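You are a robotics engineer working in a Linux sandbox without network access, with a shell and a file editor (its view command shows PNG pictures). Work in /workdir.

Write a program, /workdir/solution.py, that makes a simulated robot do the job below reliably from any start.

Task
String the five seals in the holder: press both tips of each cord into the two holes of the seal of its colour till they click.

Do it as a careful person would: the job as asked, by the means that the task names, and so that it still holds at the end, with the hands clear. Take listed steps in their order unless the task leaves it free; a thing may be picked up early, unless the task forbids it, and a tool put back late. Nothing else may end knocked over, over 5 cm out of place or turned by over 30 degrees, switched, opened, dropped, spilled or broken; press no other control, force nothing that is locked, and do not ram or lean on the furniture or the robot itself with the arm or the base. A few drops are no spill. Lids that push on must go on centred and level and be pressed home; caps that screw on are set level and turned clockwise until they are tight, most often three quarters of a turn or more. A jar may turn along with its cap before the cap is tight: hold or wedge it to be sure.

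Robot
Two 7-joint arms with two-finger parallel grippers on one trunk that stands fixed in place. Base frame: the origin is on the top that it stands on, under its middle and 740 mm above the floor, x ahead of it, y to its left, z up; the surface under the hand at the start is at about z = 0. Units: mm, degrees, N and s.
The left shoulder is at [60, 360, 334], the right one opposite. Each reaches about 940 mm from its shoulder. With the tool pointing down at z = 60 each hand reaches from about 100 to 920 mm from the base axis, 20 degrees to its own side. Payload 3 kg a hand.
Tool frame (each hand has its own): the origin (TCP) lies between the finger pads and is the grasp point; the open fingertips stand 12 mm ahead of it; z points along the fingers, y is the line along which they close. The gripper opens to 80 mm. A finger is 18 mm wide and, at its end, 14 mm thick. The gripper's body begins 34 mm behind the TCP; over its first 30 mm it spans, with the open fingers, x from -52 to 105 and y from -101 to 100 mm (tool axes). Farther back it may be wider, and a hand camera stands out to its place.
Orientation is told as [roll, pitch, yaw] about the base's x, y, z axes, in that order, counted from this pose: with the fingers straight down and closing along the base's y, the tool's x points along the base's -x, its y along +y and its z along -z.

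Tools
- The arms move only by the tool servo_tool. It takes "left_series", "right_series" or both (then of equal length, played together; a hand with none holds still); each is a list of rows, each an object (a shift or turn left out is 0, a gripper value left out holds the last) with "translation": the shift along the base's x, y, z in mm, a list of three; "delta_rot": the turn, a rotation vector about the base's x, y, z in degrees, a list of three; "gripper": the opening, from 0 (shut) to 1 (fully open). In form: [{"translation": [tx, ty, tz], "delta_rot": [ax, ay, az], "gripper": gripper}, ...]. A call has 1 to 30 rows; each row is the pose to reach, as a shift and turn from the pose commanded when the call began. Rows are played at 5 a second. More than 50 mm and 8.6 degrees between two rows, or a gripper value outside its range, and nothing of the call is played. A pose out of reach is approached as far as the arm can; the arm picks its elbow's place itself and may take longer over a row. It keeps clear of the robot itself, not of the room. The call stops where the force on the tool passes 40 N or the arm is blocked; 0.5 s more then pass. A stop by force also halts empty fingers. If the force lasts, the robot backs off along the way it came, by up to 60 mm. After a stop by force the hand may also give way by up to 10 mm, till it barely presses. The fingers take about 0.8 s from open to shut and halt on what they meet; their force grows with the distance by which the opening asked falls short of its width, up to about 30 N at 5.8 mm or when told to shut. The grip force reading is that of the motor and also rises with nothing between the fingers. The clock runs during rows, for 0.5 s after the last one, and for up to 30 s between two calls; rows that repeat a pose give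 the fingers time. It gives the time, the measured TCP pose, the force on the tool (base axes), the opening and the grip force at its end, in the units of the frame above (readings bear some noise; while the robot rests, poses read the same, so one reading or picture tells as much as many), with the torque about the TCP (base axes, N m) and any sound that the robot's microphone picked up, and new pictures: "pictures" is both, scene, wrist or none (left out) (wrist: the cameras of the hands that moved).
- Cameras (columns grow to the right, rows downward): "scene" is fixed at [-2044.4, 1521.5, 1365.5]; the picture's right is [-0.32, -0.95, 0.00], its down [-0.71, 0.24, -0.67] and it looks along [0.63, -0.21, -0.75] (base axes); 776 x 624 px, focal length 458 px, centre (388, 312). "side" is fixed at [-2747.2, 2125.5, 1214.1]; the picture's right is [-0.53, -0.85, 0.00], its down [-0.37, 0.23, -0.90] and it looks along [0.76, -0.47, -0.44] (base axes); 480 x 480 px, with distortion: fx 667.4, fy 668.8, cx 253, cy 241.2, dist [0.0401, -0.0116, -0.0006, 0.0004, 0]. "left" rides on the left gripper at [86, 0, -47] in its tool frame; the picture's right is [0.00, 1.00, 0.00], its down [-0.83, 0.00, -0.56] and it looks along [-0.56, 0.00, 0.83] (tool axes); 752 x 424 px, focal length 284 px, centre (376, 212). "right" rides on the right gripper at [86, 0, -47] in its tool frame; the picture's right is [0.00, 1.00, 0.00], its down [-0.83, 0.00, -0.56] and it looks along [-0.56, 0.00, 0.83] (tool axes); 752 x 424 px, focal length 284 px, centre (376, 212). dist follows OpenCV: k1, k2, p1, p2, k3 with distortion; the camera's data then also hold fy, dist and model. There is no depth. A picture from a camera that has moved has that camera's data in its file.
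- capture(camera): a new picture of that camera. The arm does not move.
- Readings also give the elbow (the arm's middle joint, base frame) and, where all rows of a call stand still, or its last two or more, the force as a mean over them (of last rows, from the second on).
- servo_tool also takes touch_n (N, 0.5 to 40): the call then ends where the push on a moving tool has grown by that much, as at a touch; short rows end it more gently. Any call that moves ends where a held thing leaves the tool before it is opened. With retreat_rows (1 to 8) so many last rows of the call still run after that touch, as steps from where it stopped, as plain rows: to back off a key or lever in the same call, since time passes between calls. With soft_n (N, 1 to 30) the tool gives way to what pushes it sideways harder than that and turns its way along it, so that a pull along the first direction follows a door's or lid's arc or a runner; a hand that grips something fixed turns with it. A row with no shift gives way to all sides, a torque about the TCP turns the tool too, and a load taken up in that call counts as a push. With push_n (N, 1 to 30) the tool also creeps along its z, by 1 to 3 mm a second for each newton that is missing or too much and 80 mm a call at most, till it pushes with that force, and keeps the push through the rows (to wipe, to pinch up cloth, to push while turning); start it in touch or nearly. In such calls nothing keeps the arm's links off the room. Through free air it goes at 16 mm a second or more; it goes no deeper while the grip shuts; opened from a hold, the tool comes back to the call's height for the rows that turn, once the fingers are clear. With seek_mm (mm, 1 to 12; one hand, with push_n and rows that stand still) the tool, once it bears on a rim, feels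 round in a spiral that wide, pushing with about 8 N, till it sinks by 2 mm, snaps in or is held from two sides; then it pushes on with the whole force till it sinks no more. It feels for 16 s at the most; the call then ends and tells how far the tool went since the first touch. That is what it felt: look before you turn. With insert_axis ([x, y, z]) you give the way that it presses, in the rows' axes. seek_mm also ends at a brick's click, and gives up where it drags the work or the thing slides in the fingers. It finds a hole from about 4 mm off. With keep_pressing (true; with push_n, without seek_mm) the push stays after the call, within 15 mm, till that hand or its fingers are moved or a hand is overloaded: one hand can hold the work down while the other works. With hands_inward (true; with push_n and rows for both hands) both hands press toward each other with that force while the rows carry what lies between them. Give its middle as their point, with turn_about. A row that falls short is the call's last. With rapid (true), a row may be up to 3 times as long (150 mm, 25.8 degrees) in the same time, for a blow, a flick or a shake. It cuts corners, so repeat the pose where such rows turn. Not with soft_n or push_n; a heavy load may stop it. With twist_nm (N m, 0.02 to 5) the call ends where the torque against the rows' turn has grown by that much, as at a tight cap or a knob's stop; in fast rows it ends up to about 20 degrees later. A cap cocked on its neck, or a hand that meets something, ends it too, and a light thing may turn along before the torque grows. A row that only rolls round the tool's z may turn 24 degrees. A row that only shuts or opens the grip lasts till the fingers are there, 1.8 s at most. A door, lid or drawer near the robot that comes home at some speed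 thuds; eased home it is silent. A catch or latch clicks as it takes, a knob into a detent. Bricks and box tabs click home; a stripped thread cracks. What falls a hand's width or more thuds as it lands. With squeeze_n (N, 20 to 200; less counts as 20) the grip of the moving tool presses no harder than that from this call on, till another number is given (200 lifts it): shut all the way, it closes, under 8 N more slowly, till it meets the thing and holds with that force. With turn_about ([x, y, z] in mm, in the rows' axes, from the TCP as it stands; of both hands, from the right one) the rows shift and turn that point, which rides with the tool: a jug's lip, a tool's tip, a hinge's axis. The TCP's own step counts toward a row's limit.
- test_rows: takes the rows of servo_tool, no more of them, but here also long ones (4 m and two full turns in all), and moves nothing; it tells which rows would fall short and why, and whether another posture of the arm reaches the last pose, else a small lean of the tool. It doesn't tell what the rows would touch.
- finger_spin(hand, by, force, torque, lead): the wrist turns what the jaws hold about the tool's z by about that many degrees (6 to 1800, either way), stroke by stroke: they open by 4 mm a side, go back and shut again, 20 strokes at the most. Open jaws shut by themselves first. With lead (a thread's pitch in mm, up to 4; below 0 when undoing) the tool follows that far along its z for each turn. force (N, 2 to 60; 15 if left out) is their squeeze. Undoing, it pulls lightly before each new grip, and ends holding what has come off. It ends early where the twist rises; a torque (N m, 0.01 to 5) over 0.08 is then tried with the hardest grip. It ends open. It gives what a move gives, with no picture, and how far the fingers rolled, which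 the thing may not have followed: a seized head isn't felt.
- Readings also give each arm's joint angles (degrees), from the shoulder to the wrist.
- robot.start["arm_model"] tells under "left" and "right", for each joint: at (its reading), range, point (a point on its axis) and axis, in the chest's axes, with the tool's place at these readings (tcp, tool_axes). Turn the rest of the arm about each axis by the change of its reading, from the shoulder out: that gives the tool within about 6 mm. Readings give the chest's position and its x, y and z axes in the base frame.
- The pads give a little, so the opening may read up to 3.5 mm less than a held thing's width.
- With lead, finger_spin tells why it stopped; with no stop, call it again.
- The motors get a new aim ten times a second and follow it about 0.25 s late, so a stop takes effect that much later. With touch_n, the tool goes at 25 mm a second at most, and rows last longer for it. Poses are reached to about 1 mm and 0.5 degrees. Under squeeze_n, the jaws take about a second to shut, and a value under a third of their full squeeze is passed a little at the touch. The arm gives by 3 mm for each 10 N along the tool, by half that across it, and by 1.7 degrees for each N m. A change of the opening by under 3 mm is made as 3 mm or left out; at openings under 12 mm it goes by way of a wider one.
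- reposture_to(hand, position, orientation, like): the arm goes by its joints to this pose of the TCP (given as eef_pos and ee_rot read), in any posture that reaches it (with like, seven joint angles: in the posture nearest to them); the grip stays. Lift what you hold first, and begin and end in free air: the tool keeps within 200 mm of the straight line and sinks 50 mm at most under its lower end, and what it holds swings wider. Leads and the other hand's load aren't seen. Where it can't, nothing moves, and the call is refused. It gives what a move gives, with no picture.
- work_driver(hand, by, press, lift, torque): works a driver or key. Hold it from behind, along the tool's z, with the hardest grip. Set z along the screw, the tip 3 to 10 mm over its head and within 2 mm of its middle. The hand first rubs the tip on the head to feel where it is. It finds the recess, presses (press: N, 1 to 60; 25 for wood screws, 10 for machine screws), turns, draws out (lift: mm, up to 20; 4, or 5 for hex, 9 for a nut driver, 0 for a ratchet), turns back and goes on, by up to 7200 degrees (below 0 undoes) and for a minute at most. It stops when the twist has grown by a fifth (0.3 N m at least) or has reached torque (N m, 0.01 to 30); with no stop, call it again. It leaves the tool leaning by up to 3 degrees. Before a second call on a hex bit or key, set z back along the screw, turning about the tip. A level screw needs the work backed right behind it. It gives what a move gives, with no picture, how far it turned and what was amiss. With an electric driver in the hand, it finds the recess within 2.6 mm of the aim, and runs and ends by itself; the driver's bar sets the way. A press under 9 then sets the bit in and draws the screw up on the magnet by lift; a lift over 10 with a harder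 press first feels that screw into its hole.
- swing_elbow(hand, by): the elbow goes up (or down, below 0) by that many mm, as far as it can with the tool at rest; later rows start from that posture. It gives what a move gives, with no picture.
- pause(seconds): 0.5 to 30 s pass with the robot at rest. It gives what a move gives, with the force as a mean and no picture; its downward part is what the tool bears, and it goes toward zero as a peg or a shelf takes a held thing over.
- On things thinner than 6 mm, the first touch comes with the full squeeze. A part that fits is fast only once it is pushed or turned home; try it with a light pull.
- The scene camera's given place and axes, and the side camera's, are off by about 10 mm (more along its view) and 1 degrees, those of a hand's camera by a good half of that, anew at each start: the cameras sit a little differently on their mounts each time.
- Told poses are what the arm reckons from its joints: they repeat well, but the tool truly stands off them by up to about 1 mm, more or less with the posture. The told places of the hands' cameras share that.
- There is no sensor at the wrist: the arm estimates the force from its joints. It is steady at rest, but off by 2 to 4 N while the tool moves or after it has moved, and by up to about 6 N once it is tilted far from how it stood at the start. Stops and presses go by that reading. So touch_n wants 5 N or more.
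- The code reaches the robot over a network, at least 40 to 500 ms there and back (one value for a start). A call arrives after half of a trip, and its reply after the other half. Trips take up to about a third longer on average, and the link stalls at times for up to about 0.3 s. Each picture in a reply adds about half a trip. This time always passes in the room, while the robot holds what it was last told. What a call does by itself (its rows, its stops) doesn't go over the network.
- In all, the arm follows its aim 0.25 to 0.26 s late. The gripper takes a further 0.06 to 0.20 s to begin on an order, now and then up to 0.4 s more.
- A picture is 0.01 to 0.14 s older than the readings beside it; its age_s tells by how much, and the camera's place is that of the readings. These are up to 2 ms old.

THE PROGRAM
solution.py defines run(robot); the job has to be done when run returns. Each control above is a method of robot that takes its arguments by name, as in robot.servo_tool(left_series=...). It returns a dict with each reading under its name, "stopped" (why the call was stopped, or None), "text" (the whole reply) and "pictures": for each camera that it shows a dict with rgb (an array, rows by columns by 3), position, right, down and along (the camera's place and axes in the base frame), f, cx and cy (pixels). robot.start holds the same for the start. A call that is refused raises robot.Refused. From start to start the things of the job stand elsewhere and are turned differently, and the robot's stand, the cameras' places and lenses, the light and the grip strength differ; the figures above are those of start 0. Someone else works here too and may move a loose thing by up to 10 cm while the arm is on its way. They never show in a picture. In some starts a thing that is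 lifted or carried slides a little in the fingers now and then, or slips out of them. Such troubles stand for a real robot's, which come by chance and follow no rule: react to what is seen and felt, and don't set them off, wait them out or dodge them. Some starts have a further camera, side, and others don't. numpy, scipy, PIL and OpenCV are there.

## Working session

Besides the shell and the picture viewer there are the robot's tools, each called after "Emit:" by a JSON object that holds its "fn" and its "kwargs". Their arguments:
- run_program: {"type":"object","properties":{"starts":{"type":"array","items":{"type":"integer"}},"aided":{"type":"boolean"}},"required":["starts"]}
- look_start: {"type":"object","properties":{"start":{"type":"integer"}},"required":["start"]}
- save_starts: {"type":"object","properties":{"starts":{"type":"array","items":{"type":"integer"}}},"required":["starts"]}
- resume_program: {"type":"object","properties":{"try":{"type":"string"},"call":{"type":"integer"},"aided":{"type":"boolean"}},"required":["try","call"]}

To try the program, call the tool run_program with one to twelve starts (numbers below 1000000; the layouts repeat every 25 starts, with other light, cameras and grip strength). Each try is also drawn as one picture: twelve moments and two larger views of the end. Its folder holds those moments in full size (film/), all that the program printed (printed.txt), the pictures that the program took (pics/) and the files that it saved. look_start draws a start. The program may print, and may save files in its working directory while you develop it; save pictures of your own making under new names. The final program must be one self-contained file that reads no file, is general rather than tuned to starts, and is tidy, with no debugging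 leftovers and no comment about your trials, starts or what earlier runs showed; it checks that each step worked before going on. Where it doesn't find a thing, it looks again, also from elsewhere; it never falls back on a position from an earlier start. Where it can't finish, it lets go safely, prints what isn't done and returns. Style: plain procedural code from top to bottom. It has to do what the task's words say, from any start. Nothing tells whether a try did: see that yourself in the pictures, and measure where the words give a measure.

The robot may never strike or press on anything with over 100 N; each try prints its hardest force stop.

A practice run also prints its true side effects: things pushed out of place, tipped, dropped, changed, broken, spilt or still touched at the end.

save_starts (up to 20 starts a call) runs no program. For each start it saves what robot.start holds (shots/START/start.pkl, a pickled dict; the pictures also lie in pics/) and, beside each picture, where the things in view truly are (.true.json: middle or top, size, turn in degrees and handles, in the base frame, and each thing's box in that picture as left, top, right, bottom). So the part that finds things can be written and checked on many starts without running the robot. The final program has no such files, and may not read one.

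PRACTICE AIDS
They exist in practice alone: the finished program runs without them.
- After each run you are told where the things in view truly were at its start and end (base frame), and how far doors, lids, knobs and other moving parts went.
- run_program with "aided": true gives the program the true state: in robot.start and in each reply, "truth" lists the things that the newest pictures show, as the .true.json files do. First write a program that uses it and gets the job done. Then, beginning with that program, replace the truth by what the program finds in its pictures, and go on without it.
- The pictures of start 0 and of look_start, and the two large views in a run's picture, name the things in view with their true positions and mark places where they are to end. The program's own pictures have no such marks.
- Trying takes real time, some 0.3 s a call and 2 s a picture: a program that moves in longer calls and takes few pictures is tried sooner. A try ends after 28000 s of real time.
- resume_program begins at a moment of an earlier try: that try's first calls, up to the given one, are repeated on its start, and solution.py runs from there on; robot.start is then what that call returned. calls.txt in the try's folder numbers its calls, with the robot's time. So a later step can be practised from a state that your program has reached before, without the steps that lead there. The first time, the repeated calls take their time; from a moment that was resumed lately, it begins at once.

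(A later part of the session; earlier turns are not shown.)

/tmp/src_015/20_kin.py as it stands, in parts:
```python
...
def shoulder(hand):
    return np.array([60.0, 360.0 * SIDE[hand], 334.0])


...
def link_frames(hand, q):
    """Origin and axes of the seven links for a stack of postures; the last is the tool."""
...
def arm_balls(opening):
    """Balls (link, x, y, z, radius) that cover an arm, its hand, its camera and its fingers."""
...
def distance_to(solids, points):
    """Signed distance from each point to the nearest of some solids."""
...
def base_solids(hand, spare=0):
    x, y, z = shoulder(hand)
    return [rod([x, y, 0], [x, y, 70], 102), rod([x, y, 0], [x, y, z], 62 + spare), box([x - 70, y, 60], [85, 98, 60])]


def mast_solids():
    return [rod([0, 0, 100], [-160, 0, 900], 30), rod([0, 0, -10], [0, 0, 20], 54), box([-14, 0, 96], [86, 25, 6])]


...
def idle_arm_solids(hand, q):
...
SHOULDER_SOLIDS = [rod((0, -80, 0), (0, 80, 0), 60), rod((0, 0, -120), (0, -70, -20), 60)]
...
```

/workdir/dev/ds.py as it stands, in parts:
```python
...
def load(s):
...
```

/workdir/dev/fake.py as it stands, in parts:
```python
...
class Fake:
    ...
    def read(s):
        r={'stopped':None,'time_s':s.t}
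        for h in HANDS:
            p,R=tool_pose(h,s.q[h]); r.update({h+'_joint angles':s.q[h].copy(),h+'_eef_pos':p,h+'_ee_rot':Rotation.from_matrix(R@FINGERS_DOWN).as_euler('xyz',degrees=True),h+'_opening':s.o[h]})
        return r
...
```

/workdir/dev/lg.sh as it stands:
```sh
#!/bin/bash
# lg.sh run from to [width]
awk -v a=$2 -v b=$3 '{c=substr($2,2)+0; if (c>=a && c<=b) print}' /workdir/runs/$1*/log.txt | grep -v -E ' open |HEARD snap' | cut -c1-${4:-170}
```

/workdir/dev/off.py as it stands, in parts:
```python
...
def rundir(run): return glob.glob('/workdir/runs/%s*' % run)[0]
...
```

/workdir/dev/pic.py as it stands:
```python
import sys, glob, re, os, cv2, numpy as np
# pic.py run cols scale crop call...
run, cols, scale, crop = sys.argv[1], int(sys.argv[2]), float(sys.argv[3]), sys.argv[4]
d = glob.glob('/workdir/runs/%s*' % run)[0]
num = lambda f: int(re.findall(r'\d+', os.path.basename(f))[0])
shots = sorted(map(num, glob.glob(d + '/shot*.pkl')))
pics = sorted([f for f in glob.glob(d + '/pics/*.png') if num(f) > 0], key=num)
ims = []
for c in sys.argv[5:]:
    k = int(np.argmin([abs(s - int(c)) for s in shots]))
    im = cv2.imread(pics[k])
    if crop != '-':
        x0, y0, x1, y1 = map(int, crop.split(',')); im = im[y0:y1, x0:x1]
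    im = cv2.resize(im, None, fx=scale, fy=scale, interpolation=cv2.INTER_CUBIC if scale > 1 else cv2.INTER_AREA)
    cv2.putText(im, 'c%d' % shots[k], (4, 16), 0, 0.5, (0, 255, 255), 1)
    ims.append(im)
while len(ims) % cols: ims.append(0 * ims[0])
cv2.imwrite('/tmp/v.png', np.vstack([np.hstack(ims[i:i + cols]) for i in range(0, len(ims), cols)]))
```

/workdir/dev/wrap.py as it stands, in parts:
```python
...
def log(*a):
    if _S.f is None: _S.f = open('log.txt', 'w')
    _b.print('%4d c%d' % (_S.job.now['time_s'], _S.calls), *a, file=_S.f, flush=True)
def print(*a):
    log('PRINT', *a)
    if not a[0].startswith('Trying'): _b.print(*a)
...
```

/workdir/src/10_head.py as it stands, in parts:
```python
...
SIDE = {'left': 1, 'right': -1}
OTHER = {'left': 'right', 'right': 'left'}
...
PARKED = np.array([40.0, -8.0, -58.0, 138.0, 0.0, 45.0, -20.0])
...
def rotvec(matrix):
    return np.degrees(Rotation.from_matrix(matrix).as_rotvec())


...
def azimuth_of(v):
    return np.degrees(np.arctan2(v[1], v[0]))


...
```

Emit:
{"fn": "run_program", "kwargs": {"starts": [106,121,123,102,112,105], "aided": true}}

```text
start 106: the program ran to its end; ended at 1497 s after 989 calls; force stops 0; side effects: none; picture: runs/016_start106/film.png
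truly, at the start (base frame, mm): seal chart middle [442.0, 71.0, 89.0], turned -98.0 degrees; green cord cone middle [556.0, -520.0, 84.0], turned -90.0 degrees; white seal middle [271.0, -180.0, 31.0], turned -90.0 degrees; red seal middle [271.0, 140.0, 31.0], turned -90.0 degrees; green seal middle [271.0, -100.0, 31.0], turned -90.0 degrees; white cord cone middle [506.0, -640.0, 84.0], turned -90.0 degrees; blue seal middle [271.0, -20.0, 31.0], turned -90.0 degrees; box of seals middle [516.0, 550.0, 50.0], turned -85.0 degrees
truly, at the end (base frame, mm): red cord middle [241.0, 122.0, 66.0]; red cord tip middle [271.0, 130.0, 61.0], turned 62.0 degrees; red cord tip middle [271.0, 151.0, 59.0], turned 27.0 degrees; gold cord middle [239.0, 53.0, 62.0]; gold cord tip middle [271.0, 71.0, 60.0], turned -21.0 degrees; green cord middle [259.0, -65.0, 68.0]; green cord tip middle [271.0, -110.0, 60.0], turned -25.0 degrees; green cord tip middle [271.0, -90.0, 60.0], turned -100.0 degrees; white cord middle [247.0, -158.0, 62.0]; white cord tip middle [271.0, -169.0, 60.0], turned 29.0 degrees; white cord tip middle [271.0, -190.0, 60.0], turned 169.0 degrees; green cord cone middle [556.0, -520.0, 84.0], turned -90.0 degrees; box of seals middle [516.0, 550.0, 50.0], turned -85.0 degrees; white cord cone middle [506.0, -640.0, 84.0], turned -90.0 degrees
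All five seals are strung.

start 121: the program ran to its end; ended at 1402 s after 1071 calls; force stops 0; side effects: none; picture: runs/016_start121/film.png
truly, at the start (base frame, mm): red cord middle [282.0, 30.0, 26.0]; gold cord middle [31.0, 85.0, 2.0]; gold cord tip middle [90.0, 67.0, 4.0], turned -75.0 degrees; blue cord middle [132.0, -88.0, 2.0]; blue cord tip middle [196.0, -56.0, 4.0], turned -80.0 degrees; green cord middle [132.0, 122.0, 2.0]; white cord middle [113.0, 56.0, 2.0]; seal chart middle [497.0, 166.0, 89.0], turned -80.0 degrees; box of seals middle [516.0, 600.0, 50.0], turned -85.0 degrees; red seal middle [271.0, 190.0, 31.0], turned -90.0 degrees; green seal middle [271.0, -50.0, 31.0], turned -90.0 degrees; white seal middle [271.0, -130.0, 31.0], turned -90.0 degrees; blue seal middle [271.0, 30.0, 31.0], turned -90.0 degrees; gold seal middle [271.0, 110.0, 31.0], turned -90.0 degrees
truly, at the end (base frame, mm): red cord middle [263.0, 178.0, 63.0]; red cord tip middle [271.0, 179.0, 60.0], turned 61.0 degrees; red cord tip middle [272.0, 202.0, 66.0], turned 32.0 degrees; gold cord middle [251.0, 93.0, 56.0]; gold cord tip middle [271.0, 120.0, 60.0], turned -62.0 degrees; gold cord tip middle [272.0, 99.0, 60.0], turned 124.0 degrees; blue cord middle [241.0, 16.0, 60.0]; blue cord tip middle [271.0, 40.0, 60.0], turned -63.0 degrees; blue cord tip middle [271.0, 19.0, 60.0], turned -26.0 degrees; green cord middle [249.0, -71.0, 58.0]; green cord tip middle [271.0, -40.0, 61.0], turned -115.0 degrees; green cord tip middle [271.0, -61.0, 60.0], turned 110.0 degrees; white cord middle [262.0, -165.0, 63.0]; white cord tip middle [271.0, -141.0, 60.0], turned -72.0 degrees; white cord tip middle [271.0, -120.0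, 60.0], turned -108.0 degrees; green cord cone middle [556.0, -470.0, 84.0], turned -90.0 degrees
All five seals are strung.

start 123: the program ran to its end; ended at 1810 s after 1175 calls; force stops 2, the hardest at 57 N; side effects: none; picture: runs/016_start123/film.png
truly, at the start (base frame, mm): seal chart middle [452.0, 47.0, 89.0], turned -116.0 degrees; box of seals middle [516.0, 650.0, 50.0], turned -85.0 degrees; green seal middle [271.0, 0.0, 31.0], turned -90.0 degrees; blue seal middle [271.0, 80.0, 31.0], turned -90.0 degrees; white seal middle [271.0, -80.0, 31.0], turned -90.0 degrees; gold seal middle [271.0, 160.0, 31.0], turned -90.0 degrees; red seal middle [271.0, 240.0, 31.0], turned -90.0 degrees
truly, at the end (base frame, mm): red cord middle [240.0, 227.0, 69.0]; red cord tip middle [271.0, 230.0, 62.0], turned 18.0 degrees; red cord tip middle [271.0, 251.0, 60.0], turned 18.0 degrees; gold cord middle [247.0, 170.0, 60.0]; gold cord tip middle [271.0, 150.0, 62.0], turned -159.0 degrees; blue cord middle [243.0, 86.0, 59.0]; blue cord tip middle [271.0, 91.0, 60.0], turned -152.0 degrees; green cord middle [240.0, -1.0, 64.0]; green cord tip middle [271.0, -10.0, 60.0], turned 85.0 degrees; green cord tip middle [271.0, 11.0, 60.0], turned 117.0 degrees; white cord middle [247.0, -95.0, 61.0]; white cord tip middle [271.0, -70.0, 61.0], turned 100.0 degrees; white cord tip middle [271.0, -91.0, 60.0], turned 55.0 degrees; white cord cone middle [506.0, -540.0, 84.0], turned -90.0 degrees; green cord cone middle [556.0, -420.0, 84.0], turned -90.0 degrees; box of seals middle [516.0, 650.0, 50.0], turned -85.0 degrees
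All five seals are strung.

start 102: the program ran to its end; ended at 1658 s after 1257 calls; force stops 2, the hardest at 93 N; side effects: none; picture: runs/016_start102/film.png
truly, at the start (base frame, mm): green cord cone middle [556.0, -570.0, 84.0], turned -90.0 degrees; seal chart middle [453.0, 5.0, 89.0], turned -67.0 degrees; white cord cone middle [506.0, -690.0, 84.0], turned -90.0 degrees; gold seal middle [271.0, 10.0, 31.0], turned -90.0 degrees; red seal middle [271.0, 90.0, 31.0], turned -90.0 degrees; blue seal middle [271.0, -70.0, 31.0], turned -90.0 degrees; green seal middle [271.0, -150.0, 31.0], turned -90.0 degrees
truly, at the end (base frame, mm): red cord middle [239.0, 101.0, 61.0]; red cord tip middle [271.0, 101.0, 59.0], turned 25.0 degrees; red cord tip middle [271.0, 80.0, 62.0], turned 160.0 degrees; gold cord middle [251.0, 40.0, 64.0]; gold cord tip middle [271.0, 0.0, 60.0], turned -162.0 degrees; gold cord tip middle [271.0, 21.0, 60.0], turned -108.0 degrees; blue cord middle [260.0, -35.0, 66.0]; blue cord tip middle [272.0, -81.0, 60.0], turned 156.0 degrees; blue cord tip middle [272.0, -60.0, 60.0], turned 163.0 degrees; green cord middle [254.0, -133.0, 57.0]; green cord tip middle [271.0, -160.0, 61.0], turned 108.0 degrees; green cord tip middle [271.0, -139.0, 60.0], turned 143.0 degrees; white cord middle [249.0, -223.0, 56.0]; white cord tip middle [271.0, -219.0, 61.0], turned 70.0 degrees; white cord tip middle [271.0, -240.0, 60.0], turned 109.0 degrees; green cord cone middle [556.0, -570.0, 84.0], turned -90.0 degrees
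All five seals are strung.

start 112: the program ran to its end; ended at 1933 s after 1240 calls; force stops 0; side effects: none; picture: runs/016_start112/film.png
truly, at the start (base frame, mm): red cord middle [125.0, -63.0, 2.0]; blue cord middle [49.0, -103.0, 2.0]; seal chart middle [479.0, 91.0, 89.0], turned -95.0 degrees; box of seals middle [516.0, 600.0, 50.0], turned -85.0 degrees; white seal middle [271.0, -130.0, 31.0], turned -90.0 degrees; green seal middle [271.0, -50.0, 31.0], turned -90.0 degrees
truly, at the end (base frame, mm): red cord middle [270.0, 220.0, 60.0]; red cord tip middle [271.0, 179.0, 60.0], turned 154.0 degrees; gold cord middle [264.0, 99.0, 69.0]; gold cord tip middle [271.0, 120.0, 60.0], turned -108.0 degrees; blue cord middle [242.0, 36.0, 57.0]; blue cord tip middle [271.0, 41.0, 60.0], turned -64.0 degrees; blue cord tip middle [271.0, 20.0, 61.0], turned -118.0 degrees; green cord middle [244.0, -44.0, 61.0]; green cord tip middle [271.0, -39.0, 60.0], turned 174.0 degrees; green cord tip middle [271.0, -60.0, 61.0], turned 108.0 degrees; white cord middle [241.0, -135.0, 70.0]; white cord tip middle [271.0, -120.0, 60.0], turned 117.0 degrees; white cord tip middle [271.0, -141.0, 61.0], turned 16.0 degrees; green cord cone middle [556.0, -470.0, 84.0], turned -90.0 degrees; white cord cone middle [506.0, -590.0, 84.0], turned -90.0 degrees; box of seals middle [516.0, 600.0, 50.0], turned -85.0 degrees
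All five seals are strung.

start 105: the program ran to its end; ended at 1512 s after 1079 calls; force stops 1, the hardest at 50 N; side effects: none; picture: runs/016_start105/film.png
truly, at the start (base frame, mm): box of seals middle [516.0, 600.0, 50.0], turned -85.0 degrees; seal chart middle [463.0, 23.0, 89.0], turned -117.0 degrees; green cord cone middle [556.0, -470.0, 84.0], turned -90.0 degrees; white seal middle [271.0, -130.0, 31.0], turned -90.0 degrees; green seal middle [271.0, -50.0, 31.0], turned -90.0 degrees; red seal middle [271.0, 190.0, 31.0], turned -90.0 degrees
truly, at the end (base frame, mm): red cord middle [249.0, 214.0, 63.0]; red cord tip middle [271.0, 180.0, 60.0], turned 154.0 degrees; red cord tip middle [271.0, 201.0, 61.0], turned -18.0 degrees; gold cord middle [239.0, 125.0, 61.0]; gold cord tip middle [271.0, 100.0, 61.0], turned -168.0 degrees; blue cord middle [244.0, 32.0, 60.0]; blue cord tip middle [271.0, 41.0, 60.0], turned -151.0 degrees; blue cord tip middle [271.0, 20.0, 60.0], turned 17.0 degrees; green cord middle [294.0, -33.0, 63.0]; green cord tip middle [271.0, -60.0, 60.0], turned -28.0 degrees; green cord tip middle [271.0, -39.0, 60.0], turned 21.0 degrees; white cord middle [286.0, -159.0, 61.0]; white cord tip middle [271.0, -141.0, 61.0], turned 8.0 degrees; white cord tip middle [271.0, -120.0, 60.0], turned 99.0 degrees; green cord cone middle [556.0, -470.0, 84.0], turned -90.0 degrees; white cord cone middle [506.0, -590.0, 84.0], turned -90.0 degrees
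All five seals are strung.
```

```bash
cd /workdir; cat > dev/sum.py <<'E'
import sys, glob, re
for f in sorted(glob.glob('/workdir/runs/%s*/log.txt' % sys.argv[1])):
    L = open(f).read().split('\n'); out = []
    for l in L:
        m = re.match(r' *\d+ c(\d+) (.*)', l)
        if not m: continue
        c, t = m.groups()
        if t.startswith('PRINT Trying'): out.append(c + ':' + t[20:].replace('the ', '')[:26])
        elif t.startswith('STOPPED'): out.append(c + ':STOP ' + t[8:11] + ' ' + ' '.join(re.findall(r'\d+ N', t)[:1] or [t[20:70]]))
        elif re.match(r'NOWAY|SHORT|HEARD (pop|thud)|back |view failed', t): out.append(c + ':' + t[:11])
        elif re.match(r'STEP \w+ pull', t): out.append(c + ':pull')
        elif t.startswith('PRINT') and 'All five' not in t: out.append(c + ':' + t[6:80])
    print(f.split('/')[-2][4:], 'steps', sum('STEP' in l for l in L), 'neck', sum('tailed' in l for l in L), '|', '; '.join(out))
E
python3 dev/sum.py 016; python3 - <<'E'
import glob,re,collections
for f in sorted(glob.glob('/workdir/runs/016*/log.txt')):
    out=[]; ops=[]
    for l in open(f):
        if ' tail ' in l: ops.append(l.split()[-1]); lean=l.split()[3]
        if ' tailed ' in l:
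            tr=re.findall(r'(-?[\d.]+):(-?\d+)', l); z=re.search(r'T-me \[(.*?)\]', l)
            out.append('%s%s(%s)%dN z%.0f t%s' % ('' if lean=='0' else 'L'+lean, 'ok' if 'True' in l else 'NO', ','.join(ops), max([int(b) for a,b in tr] or [0]), float(z.group(1).split()[2]) if z else -9, (re.findall(r'tilt (\d+)', l) or '?')[0])); ops=[]
    print(f[-11:-8], ' | '.join(out))
E
```

```text
start102 steps 30 neck 14 | 66:gold tip is not where it w; 731:arm does not keep to its w; 740:SHORT row 4; 795:arm does not keep to its w; 809:arm does not keep to its w; 841:NOWAY right; 841:there is no clear way to n; 1016:STOP ser 93 N; 1216:STOP ser 56 N
start105 steps 28 neck 11 | 192:STOP ser 50 N; 858:gold tip is not where it w
start106 steps 24 neck 12 | 229:white tip cannot be taken 
start112 steps 33 neck 12 | 164:something lies under finge; 403:NOWAY right; 403:there is no clear way to n; 1005:red tip is not where it wa; 1011:pull; 1036:pull
start121 steps 22 neck 15 | 449:white tip is not where it ; 663:STOP ser topped in row 1 (left hand): the arm was blocked (; 663:hand fell short of its aim; 879:arm does not keep to its w; 882:STOP rep  stopped (left hand): the arm was blocked (arm nea; 904:arm does not keep to its w
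start123 steps 21 neck 21 | 144:back 40 35; 587:STOP ser 51 N; 650:STOP ser 57 N; 1169:SHORT row 2; 1169:back 40 62
102 ok(4.4)26N z1 t5 | ok(4.5)11N z2 t3 | NO(5.2)34N z5 t14 | NO(4.4)33N z5 t13 | NO(3.9)32N z4 t9 | ok(4.7)10N z1 t2 | L-20ok(3.9)14N z1 t3 | L-20ok(0.0)11N z2 t5 | ok(5.3,4.2)20N z1 t6 | ok(3.9)10N z1 t5 | L-10NO(6.2,4.3)32N z5 t9 | L-10NO(4.5)32N z4 t8 | L-10ok(0.0)11N z2 t2 | L-10ok(4.8)29N z1 t1
105 L-10ok(4.3)26N z2 t4 | L-10ok(4.9)14N z2 t3 | ok(4.5)11N z2 t3 | ok(4.1)15N z2 t4 | ok(6.7,0.5)20N z0 t3 | L-20NO(6.1,3.8)38N z2 t6 | L-20ok(0.0)26N z0 t6 | ok(0.0)0N z2 t1 | ok(0.0)10N z0 t2 | ok(0.0)0N z2 t1 | ok(6.3,0.0)8N z2 t2
106 ok(4.5)8N z1 t2 | ok(4.5)12N z1 t1 | ok(4.2)14N z1 t3 | ok(5.1)18N z0 t4 | ok(4.8)14N z0 t4 | ok(4.8)9N z0 t3 | NO(4.7)35N z4 t10 | NO(3.9)35N z3 t8 | ok(0.7)20N z1 t5 | ok(4.5)15N z0 t4 | L-20ok(3.6)16N z0 t1 | L-30ok(0.0)22N z0 t5
112 L-10ok(5.9,4.5)15N z1 t3 | ok(4.5)15N z1 t2 | ok(5.2)18N z1 t0 | ok(5.9,5.2)12N z1 t0 | ok(4.9)18N z0 t3 | ok(0.0)22N z0 t4 | NO(5.9,5.2)33N z4 t12 | NO(6.6,4.5)31N z4 t13 | NO(5.6,4.9)31N z2 t6 | ok(5.2)18N z0 t0 | ok(5.9,5.2)18N z0 t2 | ok(6.6,4.5)13N z0 t5
121 L-20NO(5.6,5.0)33N z4 t11 | L-20NO(5.6,4.0)31N z4 t10 | L-20NO(4.7)30N z4 t9 | L-10NO(5.6,4.7)32N z4 t11 | L-10NO(5.3,4.3)29N z4 t10 | L-20ok(5.9,4.0)31N z0 t7 | ok(4.7)11N z0 t2 | ok(5.0)16N z0 t4 | NO(6.8,5.3,0.0)34N z4 t9 | ok(5.0)20N z0 t4 | ok(4.7)17N z0 t5 | ok(5.9,4.3)14N z0 t3 | ok(5.0)16N z2 t3 | ok(5.0)8N z0 t4 | ok(7.4,6.2,0.9)13N z2 t3
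123 ok(5.4,4.8)14N z0 t3 | ok(4.8)10N z1 t2 | NO(6.4,4.8)33N z4 t7 | NO(5.0)32N z3 t8 | NO(4.4)31N z3 t8 | NO(5.2)33N z4 t10 | NO(5.2)34N z4 t10 | ok(5.4,0.6)18N z0 t4 | NO(5.6,4.0)31N z4 t10 | ok(0.0)25N z0 t3 | ok(4.2)32N z0 t6 | NO(6.4,5.8,4.4)33N z4 t13 | NO(4.4)32N z4 t11 | NO(4.0)34N z3 t8 | NO(5.0)33N z4 t10 | NO(4.8)32N z3 t9 | NO(4.6)34N z3 t10 | NO(6.0,4.2)31N z4 t9 | NO(4.2)32N z3 t8 | NO(4.2)32N z2 t7 | L-45ok(6.0,4.2)14N z0 t4
```

```bash
cd /workdir && cat > /tmp/b.py <<'E'
exec(open('/workdir/dev/off.py').read())
for run in ('016_start123', '016_start121'):
    d = rundir(run); n = 0
    for l in open(d + '/log.txt'):
        c = int(l.split()[1][1:])
        if ' tail ' in l: a = pickle.load(open(d + '/shot%03d.pkl' % c, 'rb')); la = l
        if ' tailed ' in l and n < 9:
            n += 1
            b = pickle.load(open(d + '/shot%03d.pkl' % c, 'rb'))
            T = lambda s: np.array(re.search(r'T-me \[(.*?)\]', s).group(1).split(), float)
            print(c, 'True' in l, 'az', round(azimuth_of(a['axes'][:, 0])), 'drift', b['place'] - a['place'], 'in tool', (b['place'] - a['place']) @ a['axes'], 'turn', rotvec(b['axes'] @ a['axes'].T), 'tip in tool', T(la) @ a['axes'], T(l) @ a['axes'], re.findall(r'tilt (\d+)', la + l))
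E
python3 /tmp/b.py; dev/lg.sh 016_start102 1000 1020 200;  dev/lg.sh 016_start102 1210 1218 200; dev/lg.sh 016_start123 580 590; dev/lg.sh 016_start123 645 652; dev/lg.sh 016_start105 185 194
```

```text
140 True az 120 drift [-0.1  0.9 -4.3] in tool [0.8 0.4 4.3] turn [ 0.2  0.1 -0. ] tip in tool [ 1.1  0.2 -5.4] [ 1.1  0.2 -0.4] ['1', '3']
197 True az 120 drift [-0.3  0.4 -3.2] in tool [ 0.5 -0.   3.2] turn [ 0.2 -0.2 -0.1] tip in tool [ 0.3 -0.5 -4.4] [ 1.2 -0.  -1.4] ['1', '2']
316 False az 40 drift [ 1.6  2.3 -1.1] in tool [ 2.7 -0.7  1.1] turn [ 0.5 -0.4  0. ] tip in tool [ 0.6 -0.4 -5.4] [ 2.  -0.5 -4.4] ['1', '7']
334 False az 40 drift [ 1.5  2.1 -0.2] in tool [ 2.5 -0.7  0.2] turn [ 0.3 -0.3 -0. ] tip in tool [ 0.6 -0.4 -4.4] [ 2.8  0.1 -3.4] ['3', '8']
352 False az 40 drift [ 2.2  2.1 -0.4] in tool [ 3.  -0.2  0.4] turn [ 0.3 -0.4 -0. ] tip in tool [ 0.6 -0.4 -3.4] [ 2.8  0.1 -3.4] ['3', '8']
417 False az 52 drift [ 2.3  3.3 -0.9] in tool [ 4.  -0.2  0.9] turn [ 0.5 -0.3  0. ] tip in tool [ 0.7 -0.4 -5.4] [ 2.9 -0.9 -4.4] ['1', '10']
436 False az 52 drift [ 1.7  3.2 -0.5] in tool [ 3.6 -0.7  0.5] turn [ 0.6 -0.2  0. ] tip in tool [ 1.3  0.4 -4.4] [ 3.5 -0.1 -4.4] ['4', '10']
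457 True az 52 drift [ 1.2  2.  -3.7] in tool [ 2.3 -0.3  3.7] turn [ 0.2 -0.2  0. ] tip in tool [ 0.7 -0.4 -3.4] [ 2.1 -0.3 -0.4] ['1', '4']
573 False az 63 drift [ 2.7  3.5 -0.5] in tool [4.3 0.8 0.5] turn [ 0.6 -0.4 -0. ] tip in tool [-0.1  0.1 -4.4] [ 2.6  1.  -4.4] ['0', '10']
146 False az -40 drift [ 3.3 -1.8 -0.5] in tool [ 3.6 -0.7 -0.8] turn [-0.1 -0.2 -0. ] tip in tool [-1.5  0.1 -4.3] [ 0.6 -0.4 -5. ] ['3', '11']
167 False az -40 drift [ 2.9 -1.7 -0.6] in tool [ 3.3 -0.6 -0.6] turn [ 0.  -0.1  0.1] tip in tool [-1.5  0.1 -4.3] [ 0.6 -0.4 -5. ] ['4', '10']
183 False az -40 drift [ 2.3 -2.5 -0.4] in tool [ 3.3  0.4 -0.8] turn [ 0.  -0.3 -0.1] tip in tool [-2.1 -0.7 -4. ] [ 0.2  0.2 -3.8] ['3', '9']
250 False az -52 drift [ 2.2 -2.7 -0.9] in tool [ 3.6 -0.1  0.3] turn [-0.3 -0.4 -0. ] tip in tool [-0.8  0.1 -5.4] [ 1.5  0.6 -4.8] ['4', '11']
271 False az -52 drift [ 2.1 -2.5 -0.9] in tool [ 3.4 -0.1  0.3] turn [-0.3 -0.2  0. ] tip in tool [-0.  -0.7 -4.6] [ 2.3 -0.3 -4. ] ['4', '10']
294 True az -52 drift [ 2.  -1.9 -3.8] in tool [ 3.9 -0.4  2.7] turn [-0.1 -0.1 -0. ] tip in tool [-1.4  0.1 -4.3] [ 1.3 -0.1 -1. ] ['3', '7']
354 True az 39 drift [ 1.  -0.9 -2.6] in tool [0.2 1.3 2.6] turn [-0.1  0.  -0. ] tip in tool [ 0.1  0.3 -2.5] [ 0.9  1.  -0.5] ['1', '2']
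411 True az 52 drift [ 0.7 -1.3 -3.9] in tool [-0.6  1.4  3.9] turn [-0.1 -0.1  0. ] tip in tool [-0.5 -0.6 -4.5] [ 0.1  0.2 -0.5] ['1', '4']
570 False az 39 drift [ 1.8 -4.3 -1.2] in tool [-1.3  4.5  1.2] turn [-0.7 -0.3  0.1] tip in tool [-0.1  0.3 -4.5] [-1.3  1.9 -3.5] ['1', '9']
1378 c1003 probe 2  4.3:2 3.1:5 2.0:7 1.3:9 0.1:10 -1.0:11
1379 c1004 pushed False 
1386 c1010 tail 0 0 0 [-0.1  0.1  0.1] T-me [ 1.5 -0.9  3.6] yaw 153.0 tilt 2 3.9
1390 c1015 tailed True  9.0:6 8.4:10 6.8:10 T-me [1.5 0.1 0.6] yaw 153.0 tilt 5 3.6
1390 c1016 STOPPED servo_tool stopped in row 1 (right hand): the force on the tool passed its limit at 93 N (the reading
1636 c1216 STOPPED servo_tool stopped in row 1 (right hand): the force on the tool passed its limit at 56 N (the reading
1638 c1218 tailed True  9.9:8 9.9:10 9.7:13 8.9:17 8.8:22 6.8:21 6.7:24 6.5:29 7.4:7 T-me [ 1.9 -0.8  0.6] yaw 143.0 tilt 1 0.0
 907 c580 tail 0 0 0 [0.5 0.  1.2] T-me [1.1 0.9 2.4] yaw 85.0 tilt 2 0.0
 915 c587 STOPPED servo_tool stopped in row 1 (right hand): the force on the tool passed its limit at 51 N (the reading
 918 c589 tailed True  10.1:6 9.9:9 9.5:14 9.4:16 9.3:20 9.2:25 8.4:3 T-me [1.1 0.9 0.4] yaw 85.0 tilt 3 0.0
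1008 c650 STOPPED servo_tool stopped in row 1 (right hand): the force on the tool passed its limit at 57 N (the reading
1011 c652 tailed True  9.8:5 9.9:10 9.8:16 9.6:18 9.3:20 8.1:21 7.9:26 7.8:30 7.8:32 7.0:5 T-me [2.1 1.8 0.4] yaw 118.0 tilt 6 3.8
 286 c187 tail -10 -24 0 [-0.4  0.4  1.3] T-me [0.2 1.1 4.5] yaw 9.0 tilt 1 4.3
 290 c192 STOPPED servo_tool stopped in row 1 (right hand): the force on the tool passed its limit at 50 N (the reading
 293 c194 tailed True  10.1:14 9.6:18 8.6:19 8.1:26 9.3:6 T-me [0.2 0.1 1.5] yaw 7.0 tilt 4 0.0
```

```bash
cd /workdir && dev/lg.sh 016_start121 645 668 200 | grep -v -E 'survey|choices|views'; echo; dev/lg.sh 016_start121 862 906 210 | grep -v -E 'survey|choices|views' | sed 's/REFUSED reposture_to it found no way there; nothing/REF/; s/\.0//g' | uniq | head -24; echo; dev/lg.sh 016_start102 712 742 210 | grep -v -E 'survey|choices|views' | sed 's/REFUSED reposture_to it found no way there; nothing/REF/; s/\.0//g' | head -16; sed -n '661,663p;882p' runs/016_start121/calls.txt
```

```text
 838 c648 tailed True  10.0:4 10.0:8 9.9:10 9.7:13 8.4:16 7.3:16 5.7:17 T-me [1.  0.  0.5] yaw -109.0 tilt 5 4.7
 850 c655 STEP green move left [205.9 118.7   4. ] (20, 0, 0) 2.2
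 864 c662 fit [204.3 118.4   2.3] 24 -1 T-me [1.7 0.6 1.7] yaw -66.0 tilt 90
 864 c663 STOPPED servo_tool stopped in row 1 (left hand): the arm was blocked (arm near the robot's body); the command
 865 c663 PRINT Trying again: the hand fell short of its aim.

1128 c862 STEP gold move left [168.  132.3   4. ] (20, 0, 0) 1.7
1140 c870 fit [168.2 131.3   3.8] 168 -1 T-me [-0.2  0.7  0.2] yaw -102 tilt 90
1147 c874 gripped 1.1 [-0.2  0.4  1.1] 6.8 
1149 c875 lay [119.8 110.2   4. ] 180 0.3 False False
1149 c875 REF left [-37, 22, 78, 171, -27, 24, 59] [-41, 46, 72, 167, -66, 37, 98]
1149 c875 REF left [-37, 22, 78, 171, -27, 24, 59] [-39, 34, 75, 169, -46, 31, 78]
1149 c875 detour 1 [-37, 22, 78, 171, -27, 24, 59] [-41, 46, 72, 167, -66, 37, 98]
1151 c876 REF left [-17, 16, 84, 160, -32, 54, 83] [-38, 43, 76, 166, -61, 40, 96]
1153 c877 REF left [-27, 27, 80, 163, -44, 46, 88] [-38, 43, 76, 166, -61, 40, 96]
1153 c877 REF left [-27, 27, 80, 163, -44, 46, 88] [-32, 35, 78, 164, -52, 43, 92]
1153 c877 detour 2 [-27, 27, 80, 163, -44, 46, 88] [-41, 46, 72, 167, -66, 37, 98]
1155 c878 REF left [-17, 22, 83, 160, -43, 55, 99] [-41, 46, 72, 167, -66, 37, 98]
1157 c879 REF left [-29, 35, 78, 163, -55, 47, 99] [-41, 46, 72, 167, -66, 37, 98]
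1157 c879 REF left [-29, 35, 78, 163, -55, 47, 99] [-35, 41, 75, 165, -60, 42, 99]
1157 c879 PRINT Trying again: the arm does not keep to its way.
1157 c879 lay [119.9 140.2   4. ] 180 0.7 False False
1157 c879 REF left [-29, 35, 78, 163, -55, 47, 99] [-27, 15, 65, 169, -97, 4, 26]
1157 c879 REF left [-29, 35, 78, 163, -55, 47, 99] [-28, 25, 71, 166, -76, 26, 62]
1157 c879 detour 1 [-29, 35, 78, 163, -55, 47, 99] [36, 24, 10, 147, -156, -26, -157]
1163 c882 STOPPED reposture_to stopped (left hand): the arm was blocked (arm near the robot's body); the commanded pose i
1173 c889 STEP gold move left [175.7 124.9   4. ] (20, 0, -25) 5.2
1186 c897 fit [174.7 124.5   5. ] 82 -1 T-me [ 0.3  0.5 -1. ] yaw 172 tilt 90
1193 c901 gripped 1 [ 0.1 -0.6  1. ] 6.8 
1194 c902 lay [132.8 110.2   4. ] 180 2.2 False False

 958 c715 fit [163.9  53.8   3.5] -92 0 T-me [ 0.1 -2.8  0.5] yaw 177 tilt 90
 964 c719 gripped 0.7 [0.3 0.4 1. ] 6.6 
 966 c720 lay [ 131.  -190.1    4. ] -155 3.1 False False
 977 c725 REF right [102, 1, -48, 166, -150, 2, -143] [128, 9, -68, 166, -154, 2, -169]
 978 c726 REF right [115, 5, -58, 166, -151, 2, -157] [128, 9, -68, 166, -154, 2, -169]
 979 c727 REF right [122, 7, -63, 166, -153, 2, -163] [128, 9, -68, 166, -154, 2, -169]
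 981 c728 REF right [125, 8, -65, 166, -154, 2, -165] [128, 9, -68, 166, -154, 2, -169]
 982 c729 REF right [126, 9, -66, 166, -155, 1, -166] [128, 9, -68, 166, -154, 2, -169]
 983 c730 REF right [128, 9, -67, 166, -155, 1, -166] [128, 9, -68, 166, -154, 2, -169]
 984 c731 REF right [128, 9, -67, 166, -156, 2, -166] [128, 9, -68, 166, -154, 2, -169]
 984 c731 REF right [128, 9, -67, 166, -156, 2, -166] [128, 9, -67, 166, -155, 2, -168]
 984 c731 PRINT Trying again: the arm does not keep to its way.
 984 c731 lay [ 131.  -190.1    4. ] -155 3.4 False False
 984 c731 REF right [128, 9, -67, 166, -156, 2, -166] [128, 9, -68, 166, -154, 2, -169]
 984 c731 REF right [128, 9, -67, 166, -156, 2, -166] [128, 9, -67, 166, -155, 2, -168]
 984 c731 detour 1 [128, 9, -67, 166, -156, 2, -166] [128, 9, -68, 166, -154, 2, -169]
661 864.0 s pause
662 864.2 s capture
663 865.4 s servo_tool
882 1164.8 s reposture_to
```

```bash
cd /workdir && cat > /tmp/b.py <<'E'
exec(open('/workdir/dev/off.py').read())
B = arm_balls(15)
def parts(hand, q):
    q = np.array(q, float)[None]; fr = link_frames(hand, q); link = B[:, 0].astype(int)
    C = np.concatenate([fr[k][0][:, None] + B[link == k, 1:4] @ fr[k][1].transpose(0, 2, 1) for k in range(1, 7)], 1)[0]
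    out = []
    for name, s, sel in (('own', base_solids(hand), link >= 4), ('mast', mast_solids(), link >= 1), ('oth', base_solids(OTHER[hand]) + idle_arm_solids(OTHER[hand], PARKED), link >= 1)):
        g = distance_to(s, C[sel]) - B[sel, 4]; out.append('%s %d L%d' % (name, g.min(), B[sel][g.argmin(), 0]))
    place, axes = fr[-1]
    spins = np.stack([a[:, :, 1] if k % 2 else -SIDE[hand] * a[:, :, 2] for k, (_, a) in enumerate(fr)], 1)
    levers = place[:, None] - np.stack([fr[k][0] for k in (0, 0, 0, 3, 4, 4, 6)], 1)
    sv = np.linalg.svd(np.dstack([np.cross(spins, levers), 200 * spins])[0])[1]
    return ' '.join(out), 'wrist', (fr[4][0][0] - shoulder(hand)).round(), 'sv %.0f' % sv[-1]
for h, q in [('left', [-41, 46, 72, 167, -66, 37, 98]), ('left', [-39, 34, 75, 169, -46, 31, 78]), ('left', [-32, 35, 78, 164, -52, 43, 92]), ('left', [-28, 25, 71, 166, -76, 26, 62]), ('right', [128, 9, -68, 166, -154, 2, -169]), ('right', [59, 1, -14, 166, -116, -7, -100])]: print('refused', *parts(h, q))
for h, q in [('left', [-37, 22, 78, 171, -27, 24, 59]), ('left', [-29, 35, 78, 163, -55, 47, 99]), ('right', [128, 9, -67, 166, -156, 2, -166])]: print('ok', *parts(h, q))
s = pickle.load(open(rundir('016_start121') + '/shot662.pkl', 'rb')); print('blocked', s['q'], *parts('left', s['q']))
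n = 0
for f in glob.glob('/workdir/runs/01[56]*/shot*.pkl'):
    s = pickle.load(open(f, 'rb')); p = parts(s['hand'], s['q'])
    if int(p[0].split()[1]) < 45 and n < 12: print('been', s['q'].round(), *p); n += 1
E
python3 /tmp/b.py
```

```text
refused own 78 L6 mast 75 L6 oth 281 L6 wrist [ 174. -163.  -83.] sv 75
refused own 80 L6 mast 70 L6 oth 288 L6 wrist [ 164. -162.  -72.] sv 71
refused own 100 L6 mast 66 L6 oth 266 L6 wrist [ 163. -207.  -57.] sv 82
refused own 80 L6 mast 34 L6 oth 294 L6 wrist [ 166. -185.  -68.] sv 48
refused own 25 L6 mast 71 L6 oth 343 L6 wrist [132. 216. -51.] sv 19
refused own 65 L4 mast 72 L6 oth 295 L6 wrist [180. 180. -41.] sv 2
ok own 87 L6 mast 79 L6 oth 297 L6 wrist [ 151. -160.  -64.] sv 49
ok own 99 L6 mast 65 L6 oth 261 L6 wrist [ 157. -219.  -55.] sv 83
ok own 24 L6 mast 71 L6 oth 344 L6 wrist [128. 218. -52.] sv 19
blocked [  9.6   3.7  45.9 167.6 -78.9  22.4 -27.8] own 77 L6 mast 87 L6 oth 300 L6 wrist [ 136. -202.  -52.] sv 42
been [ 41.   5.   1. 169.  16.  50.   2.] own 32 L6 mast 123 L6 oth 360 L4 wrist [171. 154. -66.] sv 121
been [118.  22. -71. 167.  56.  65. -10.] own 25 L6 mast 114 L2 oth 346 L4 wrist [180. 165. -67.] sv 48
been [120.  23. -73. 167.  56.  66. -11.] own 24 L6 mast 108 L2 oth 343 L4 wrist [178. 165. -66.] sv 48
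been [ 61.   6. -14. 168.   6.  51.  -1.] own 35 L6 mast 119 L6 oth 345 L4 wrist [160. 171. -66.] sv 111
been [ 59.   5. -13. 168.   7.  52.  -1.] own 35 L6 mast 121 L6 oth 347 L4 wrist [163. 170. -65.] sv 113
been [ 108.   12.  -49.  163. -133.  -13.   14.] own 17 L6 mast 44 L6 oth 314 L6 wrist [142. 225. -65.] sv 22
been [ 52.   5.  -6. 168.  42.  50.   5.] own 27 L6 mast 105 L6 oth 350 L4 wrist [163. 169. -66.] sv 99
been [ 64.   6. -16. 167.  45.  51.   5.] own 33 L6 mast 100 L6 oth 341 L6 wrist [ 164. -179.  -66.] sv 95
been [ 66.   7. -17. 167.  44.  51.   4.] own 35 L6 mast 99 L6 oth 341 L6 wrist [ 165. -181.  -67.] sv 95
been [ 55.   6.  -8. 168.  42.  50.   4.] own 29 L6 mast 104 L6 oth 348 L4 wrist [164. 171. -67.] sv 97
been [  95.   13.  -40.  161. -137.  -12. -146.] own 19 L6 mast 76 L6 oth 326 L6 wrist [164. 227. -70.] sv 23
been [ 55.   6.  -9. 168.  42.  50.   5.] own 30 L6 mast 106 L6 oth 349 L4 wrist [166. 171. -67.] sv 98
```

```bash
cd /workdir && cat > /tmp/b.py <<'E'
exec(open('/workdir/dev/off.py').read())
B = arm_balls(15)
def parts(hand, q):
    q = np.array(q, float)[None]; fr = link_frames(hand, q); link = B[:, 0].astype(int)
    C = np.concatenate([fr[k][0][:, None] + B[link == k, 1:4] @ fr[k][1].transpose(0, 2, 1) for k in range(1, 7)], 1)[0]
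    sel = link >= 4
    loc = (C[sel] - fr[0][0][0]) @ fr[0][1][0]
    g = distance_to(SHOULDER_SOLIDS, loc) - B[sel, 4]
    return round(g.min()), B[sel][g.argmin(), :4].tolist(), round(loc[g.argmin(), 1])
for h, q in [('left', [-41, 46, 72, 167, -66, 37, 98]), ('left', [-39, 34, 75, 169, -46, 31, 78]), ('left', [-32, 35, 78, 164, -52, 43, 92]), ('left', [-28, 25, 71, 166, -76, 26, 62]), ('right', [128, 9, -68, 166, -154, 2, -169]), ('right', [59, 1, -14, 166, -116, -7, -100])]: print('refused', h, *parts(h, q))
for h, q in [('left', [-37, 22, 78, 171, -27, 24, 59]), ('left', [-29, 35, 78, 163, -55, 47, 99]), ('right', [128, 9, -67, 166, -156, 2, -166])]: print('ok', h, *parts(h, q))
s = pickle.load(open(rundir('016_start121') + '/shot662.pkl', 'rb')); print('blocked', *parts('left', s['q']))
R = []
for f in glob.glob('/workdir/runs/01[3456]*/shot*.pkl'):
    s = pickle.load(open(f, 'rb'))
    if 'q' in s: R.append((*parts(s['hand'], s['q']), s['hand'][0]))
print('been', [(r[0], r[2], r[3]) for r in sorted(R)[:14]])
R = set()
for f in glob.glob('/workdir/runs/01[3456]*/log.txt'):
    for l in open(f):
        m = re.search(r'REFUSED.* (left|right) (\[.*?\]) (\[.*?\])', l)
        if m:
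            a, b = np.array(eval(m.group(2))), np.array(eval(m.group(3)))
            p = min(parts(m.group(1), q) for q in np.linspace(a, b, 12)); R.add((p[0], int(np.sign(p[2])), m.group(1)[0]))
print('refused ways', sorted(R))
E
python3 /tmp/b.py
```

```text
refused left 67 [5.0, 0.0, 0.0, 0.0] -237
refused left 55 [5.0, 0.0, 0.0, 0.0] -229
refused left 81 [5.0, 0.0, 0.0, 0.0] -262
refused left 73 [5.0, 0.0, 0.0, 0.0] -242
refused right 10 [5.0, -86.0, 0.0, -38.0] -144
refused right 48 [4.0, 0.0, 95.0, -50.0] -79
ok left 43 [5.0, 0.0, 0.0, 0.0] -219
ok left 86 [5.0, 0.0, 0.0, 0.0] -268
ok right 9 [5.0, -86.0, 0.0, -38.0] -142
blocked 88 [5.0, 0.0, 0.0, 0.0] -176
been [(7, 184, 'r'), (8, 185, 'r'), (14, 172, 'r'), (15, 184, 'r'), (15, 163, 'r'), (15, 168, 'r'), (16, 184, 'r'), (17, 185, 'r'), (17, 186, 'r'), (17, 206, 'r'), (18, 191, 'r'), (18, 197, 'r'), (19, 178, 'r'), (21, 176, 'r')]
refused ways [(9, -1, 'r'), (10, -1, 'r'), (17, 1, 'l'), (21, -1, 'l'), (24, 1, 'l'), (25, -1, 'r'), (27, 1, 'l'), (29, -1, 'r'), (34, 1, 'l'), (36, -1, 'l'), (37, -1, 'r'), (38, -1, 'l'), (43, -1, 'l'), (45, -1, 'r'), (48, -1, 'l'), (50, -1, 'l'), (51, -1, 'l'), (52, -1, 'l'), (56, -1, 'r'), (57, -1, 'r'), (61, -1, 'l'), (62, -1, 'l'), (66, -1, 'l'), (66, -1, 'r'), (67, -1, 'l'), (67, 1, 'r'), (68, -1, 'r'), (70, -1, 'r'), (71, -1, 'l'), (73, -1, 'l'), (75, -1, 'r'), (76, -1, 'l'), (78, -1, 'r'), (80, -1, 'r'), (81, -1, 'l'), (84, -1, 'l'), (85, -1, 'l'), (86, -1, 'r'), (87, -1, 'l'), (87, 1, 'r'), (90, -1, 'l'), (91, 1, 'r')]
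```

```bash
cd /workdir && dev/lg.sh 016_start112 945 1085 130 | grep -v -E 'choices|views|REFUSED'; grep -h -E 'STEP' runs/016_start112/log.txt | awk '{printf "%s-%s%s ", substr($4,1,2), substr($5,1,2), substr($6,1,1)}'; python3 dev/pic.py 016_start112 3 0.9 126,20,626,380 996 1002 1005 1011 1036 1060
```

```text
1490 c950 gripped 0.2 [0.5 0.3 0.2] 6.6  3.7:2 2.8:2 2.0:3 2.0:5
1493 c953 held 0.0 0.5 brass 1.00 T-me [-0.7 -0.2 -0.5] yaw -54.0 tilt 90
1493 c953 press 1 40 47
1506 c962 held 0.0 0.0 brass 1.00 T-me [-0.2  0.6 -1.3] yaw -117.0 tilt 1
1506 c962 holes [270.4 109.4  54.2] [array([-0.3, -1. ])] [[271.0, 110.0, 31.0]]
1510 c965 above 0 0 [270.2 119.4  54.2] T-me [-1.2  0.6 -0.7] yaw -117.0 tilt 1 [[271.0, 110.0, 31.0]]
1518 c972 probe 1  3.9:4 2.6:5 2.1:8 1.7:9 0.9:12 0.6:15
1519 c973 pushed False 
1527 c979 tail 0 12 0 [0.2 0.5 0.4] T-me [-0.2  0.6  4.3] yaw -110.0 tilt 3 5.2
1537 c988 tailed True  9.4:7 9.4:11 9.4:13 9.0:17 8.4:18 7.4:18 5.8:18 T-me [0.8 1.6 0.3] yaw -109.0 tilt 0 5.2
1553 c996 survey 0 re(207,-47,-90)(233,-7,29)
1553 c996 STEP red move right [233.9  -7.5   4. ] (0, 0, -25) 6.8
1567 c1005 PRINT Trying again: the red tip is not where it was seen.
1577 c1011 survey 0 re(206,-47,-90)(233,-7,29)
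1577 c1011 STEP red pull right [154.  42.   4.] (20, 0, 0) 13.6
1598 c1023 gripped 0.0 [-0.8  0.5  1. ] 0.0  1.8:3 1.8:5
1600 c1024 lay [131.8 179.7   4. ] -180 0.4 True False
1622 c1036 survey 0 re(207,-46,-90)(233,-7,29)
1622 c1036 STEP red pull right [152.  43.   4.] (40, 0, 0) 13.9
1644 c1049 gripped 0.1 [0.4 1.6 0.6] 0.0  1.9:4 1.9:4 1.9:9
1646 c1050 lay [118.8 149.7   4. ] -180 0.8 True False
1667 c1061 survey 0 re(206,-46,-80)(233,-7,29)
1667 c1061 STEP red move right [206.7 -46.9   4. ] (40, 0, 45) 10.0
1681 c1068 fit [206.  -45.6   5. ] -83 11 T-me [-0.  -1.4 -1. ] yaw 6.0 tilt 90
1689 c1072 gripped 1.1 [0.  0.2 1.3] 6.6 
1690 c1073 lay [105.7 189.6   4. ] 155 1.4 True False
wh-mor wh-mor wh-prr wh-mor wh-mor wh-prr gr-mor gr-mor gr-mor gr-mor gr-prr bl-mor bl-mor bl-mor bl-mor bl-prr bl-prr re-mor re-mor re-mor gr-mor gr-prr go-mor go-mor go-prr go-prr re-mor re-pur re-pur re-mor re-prr re-mor re-prr 
```

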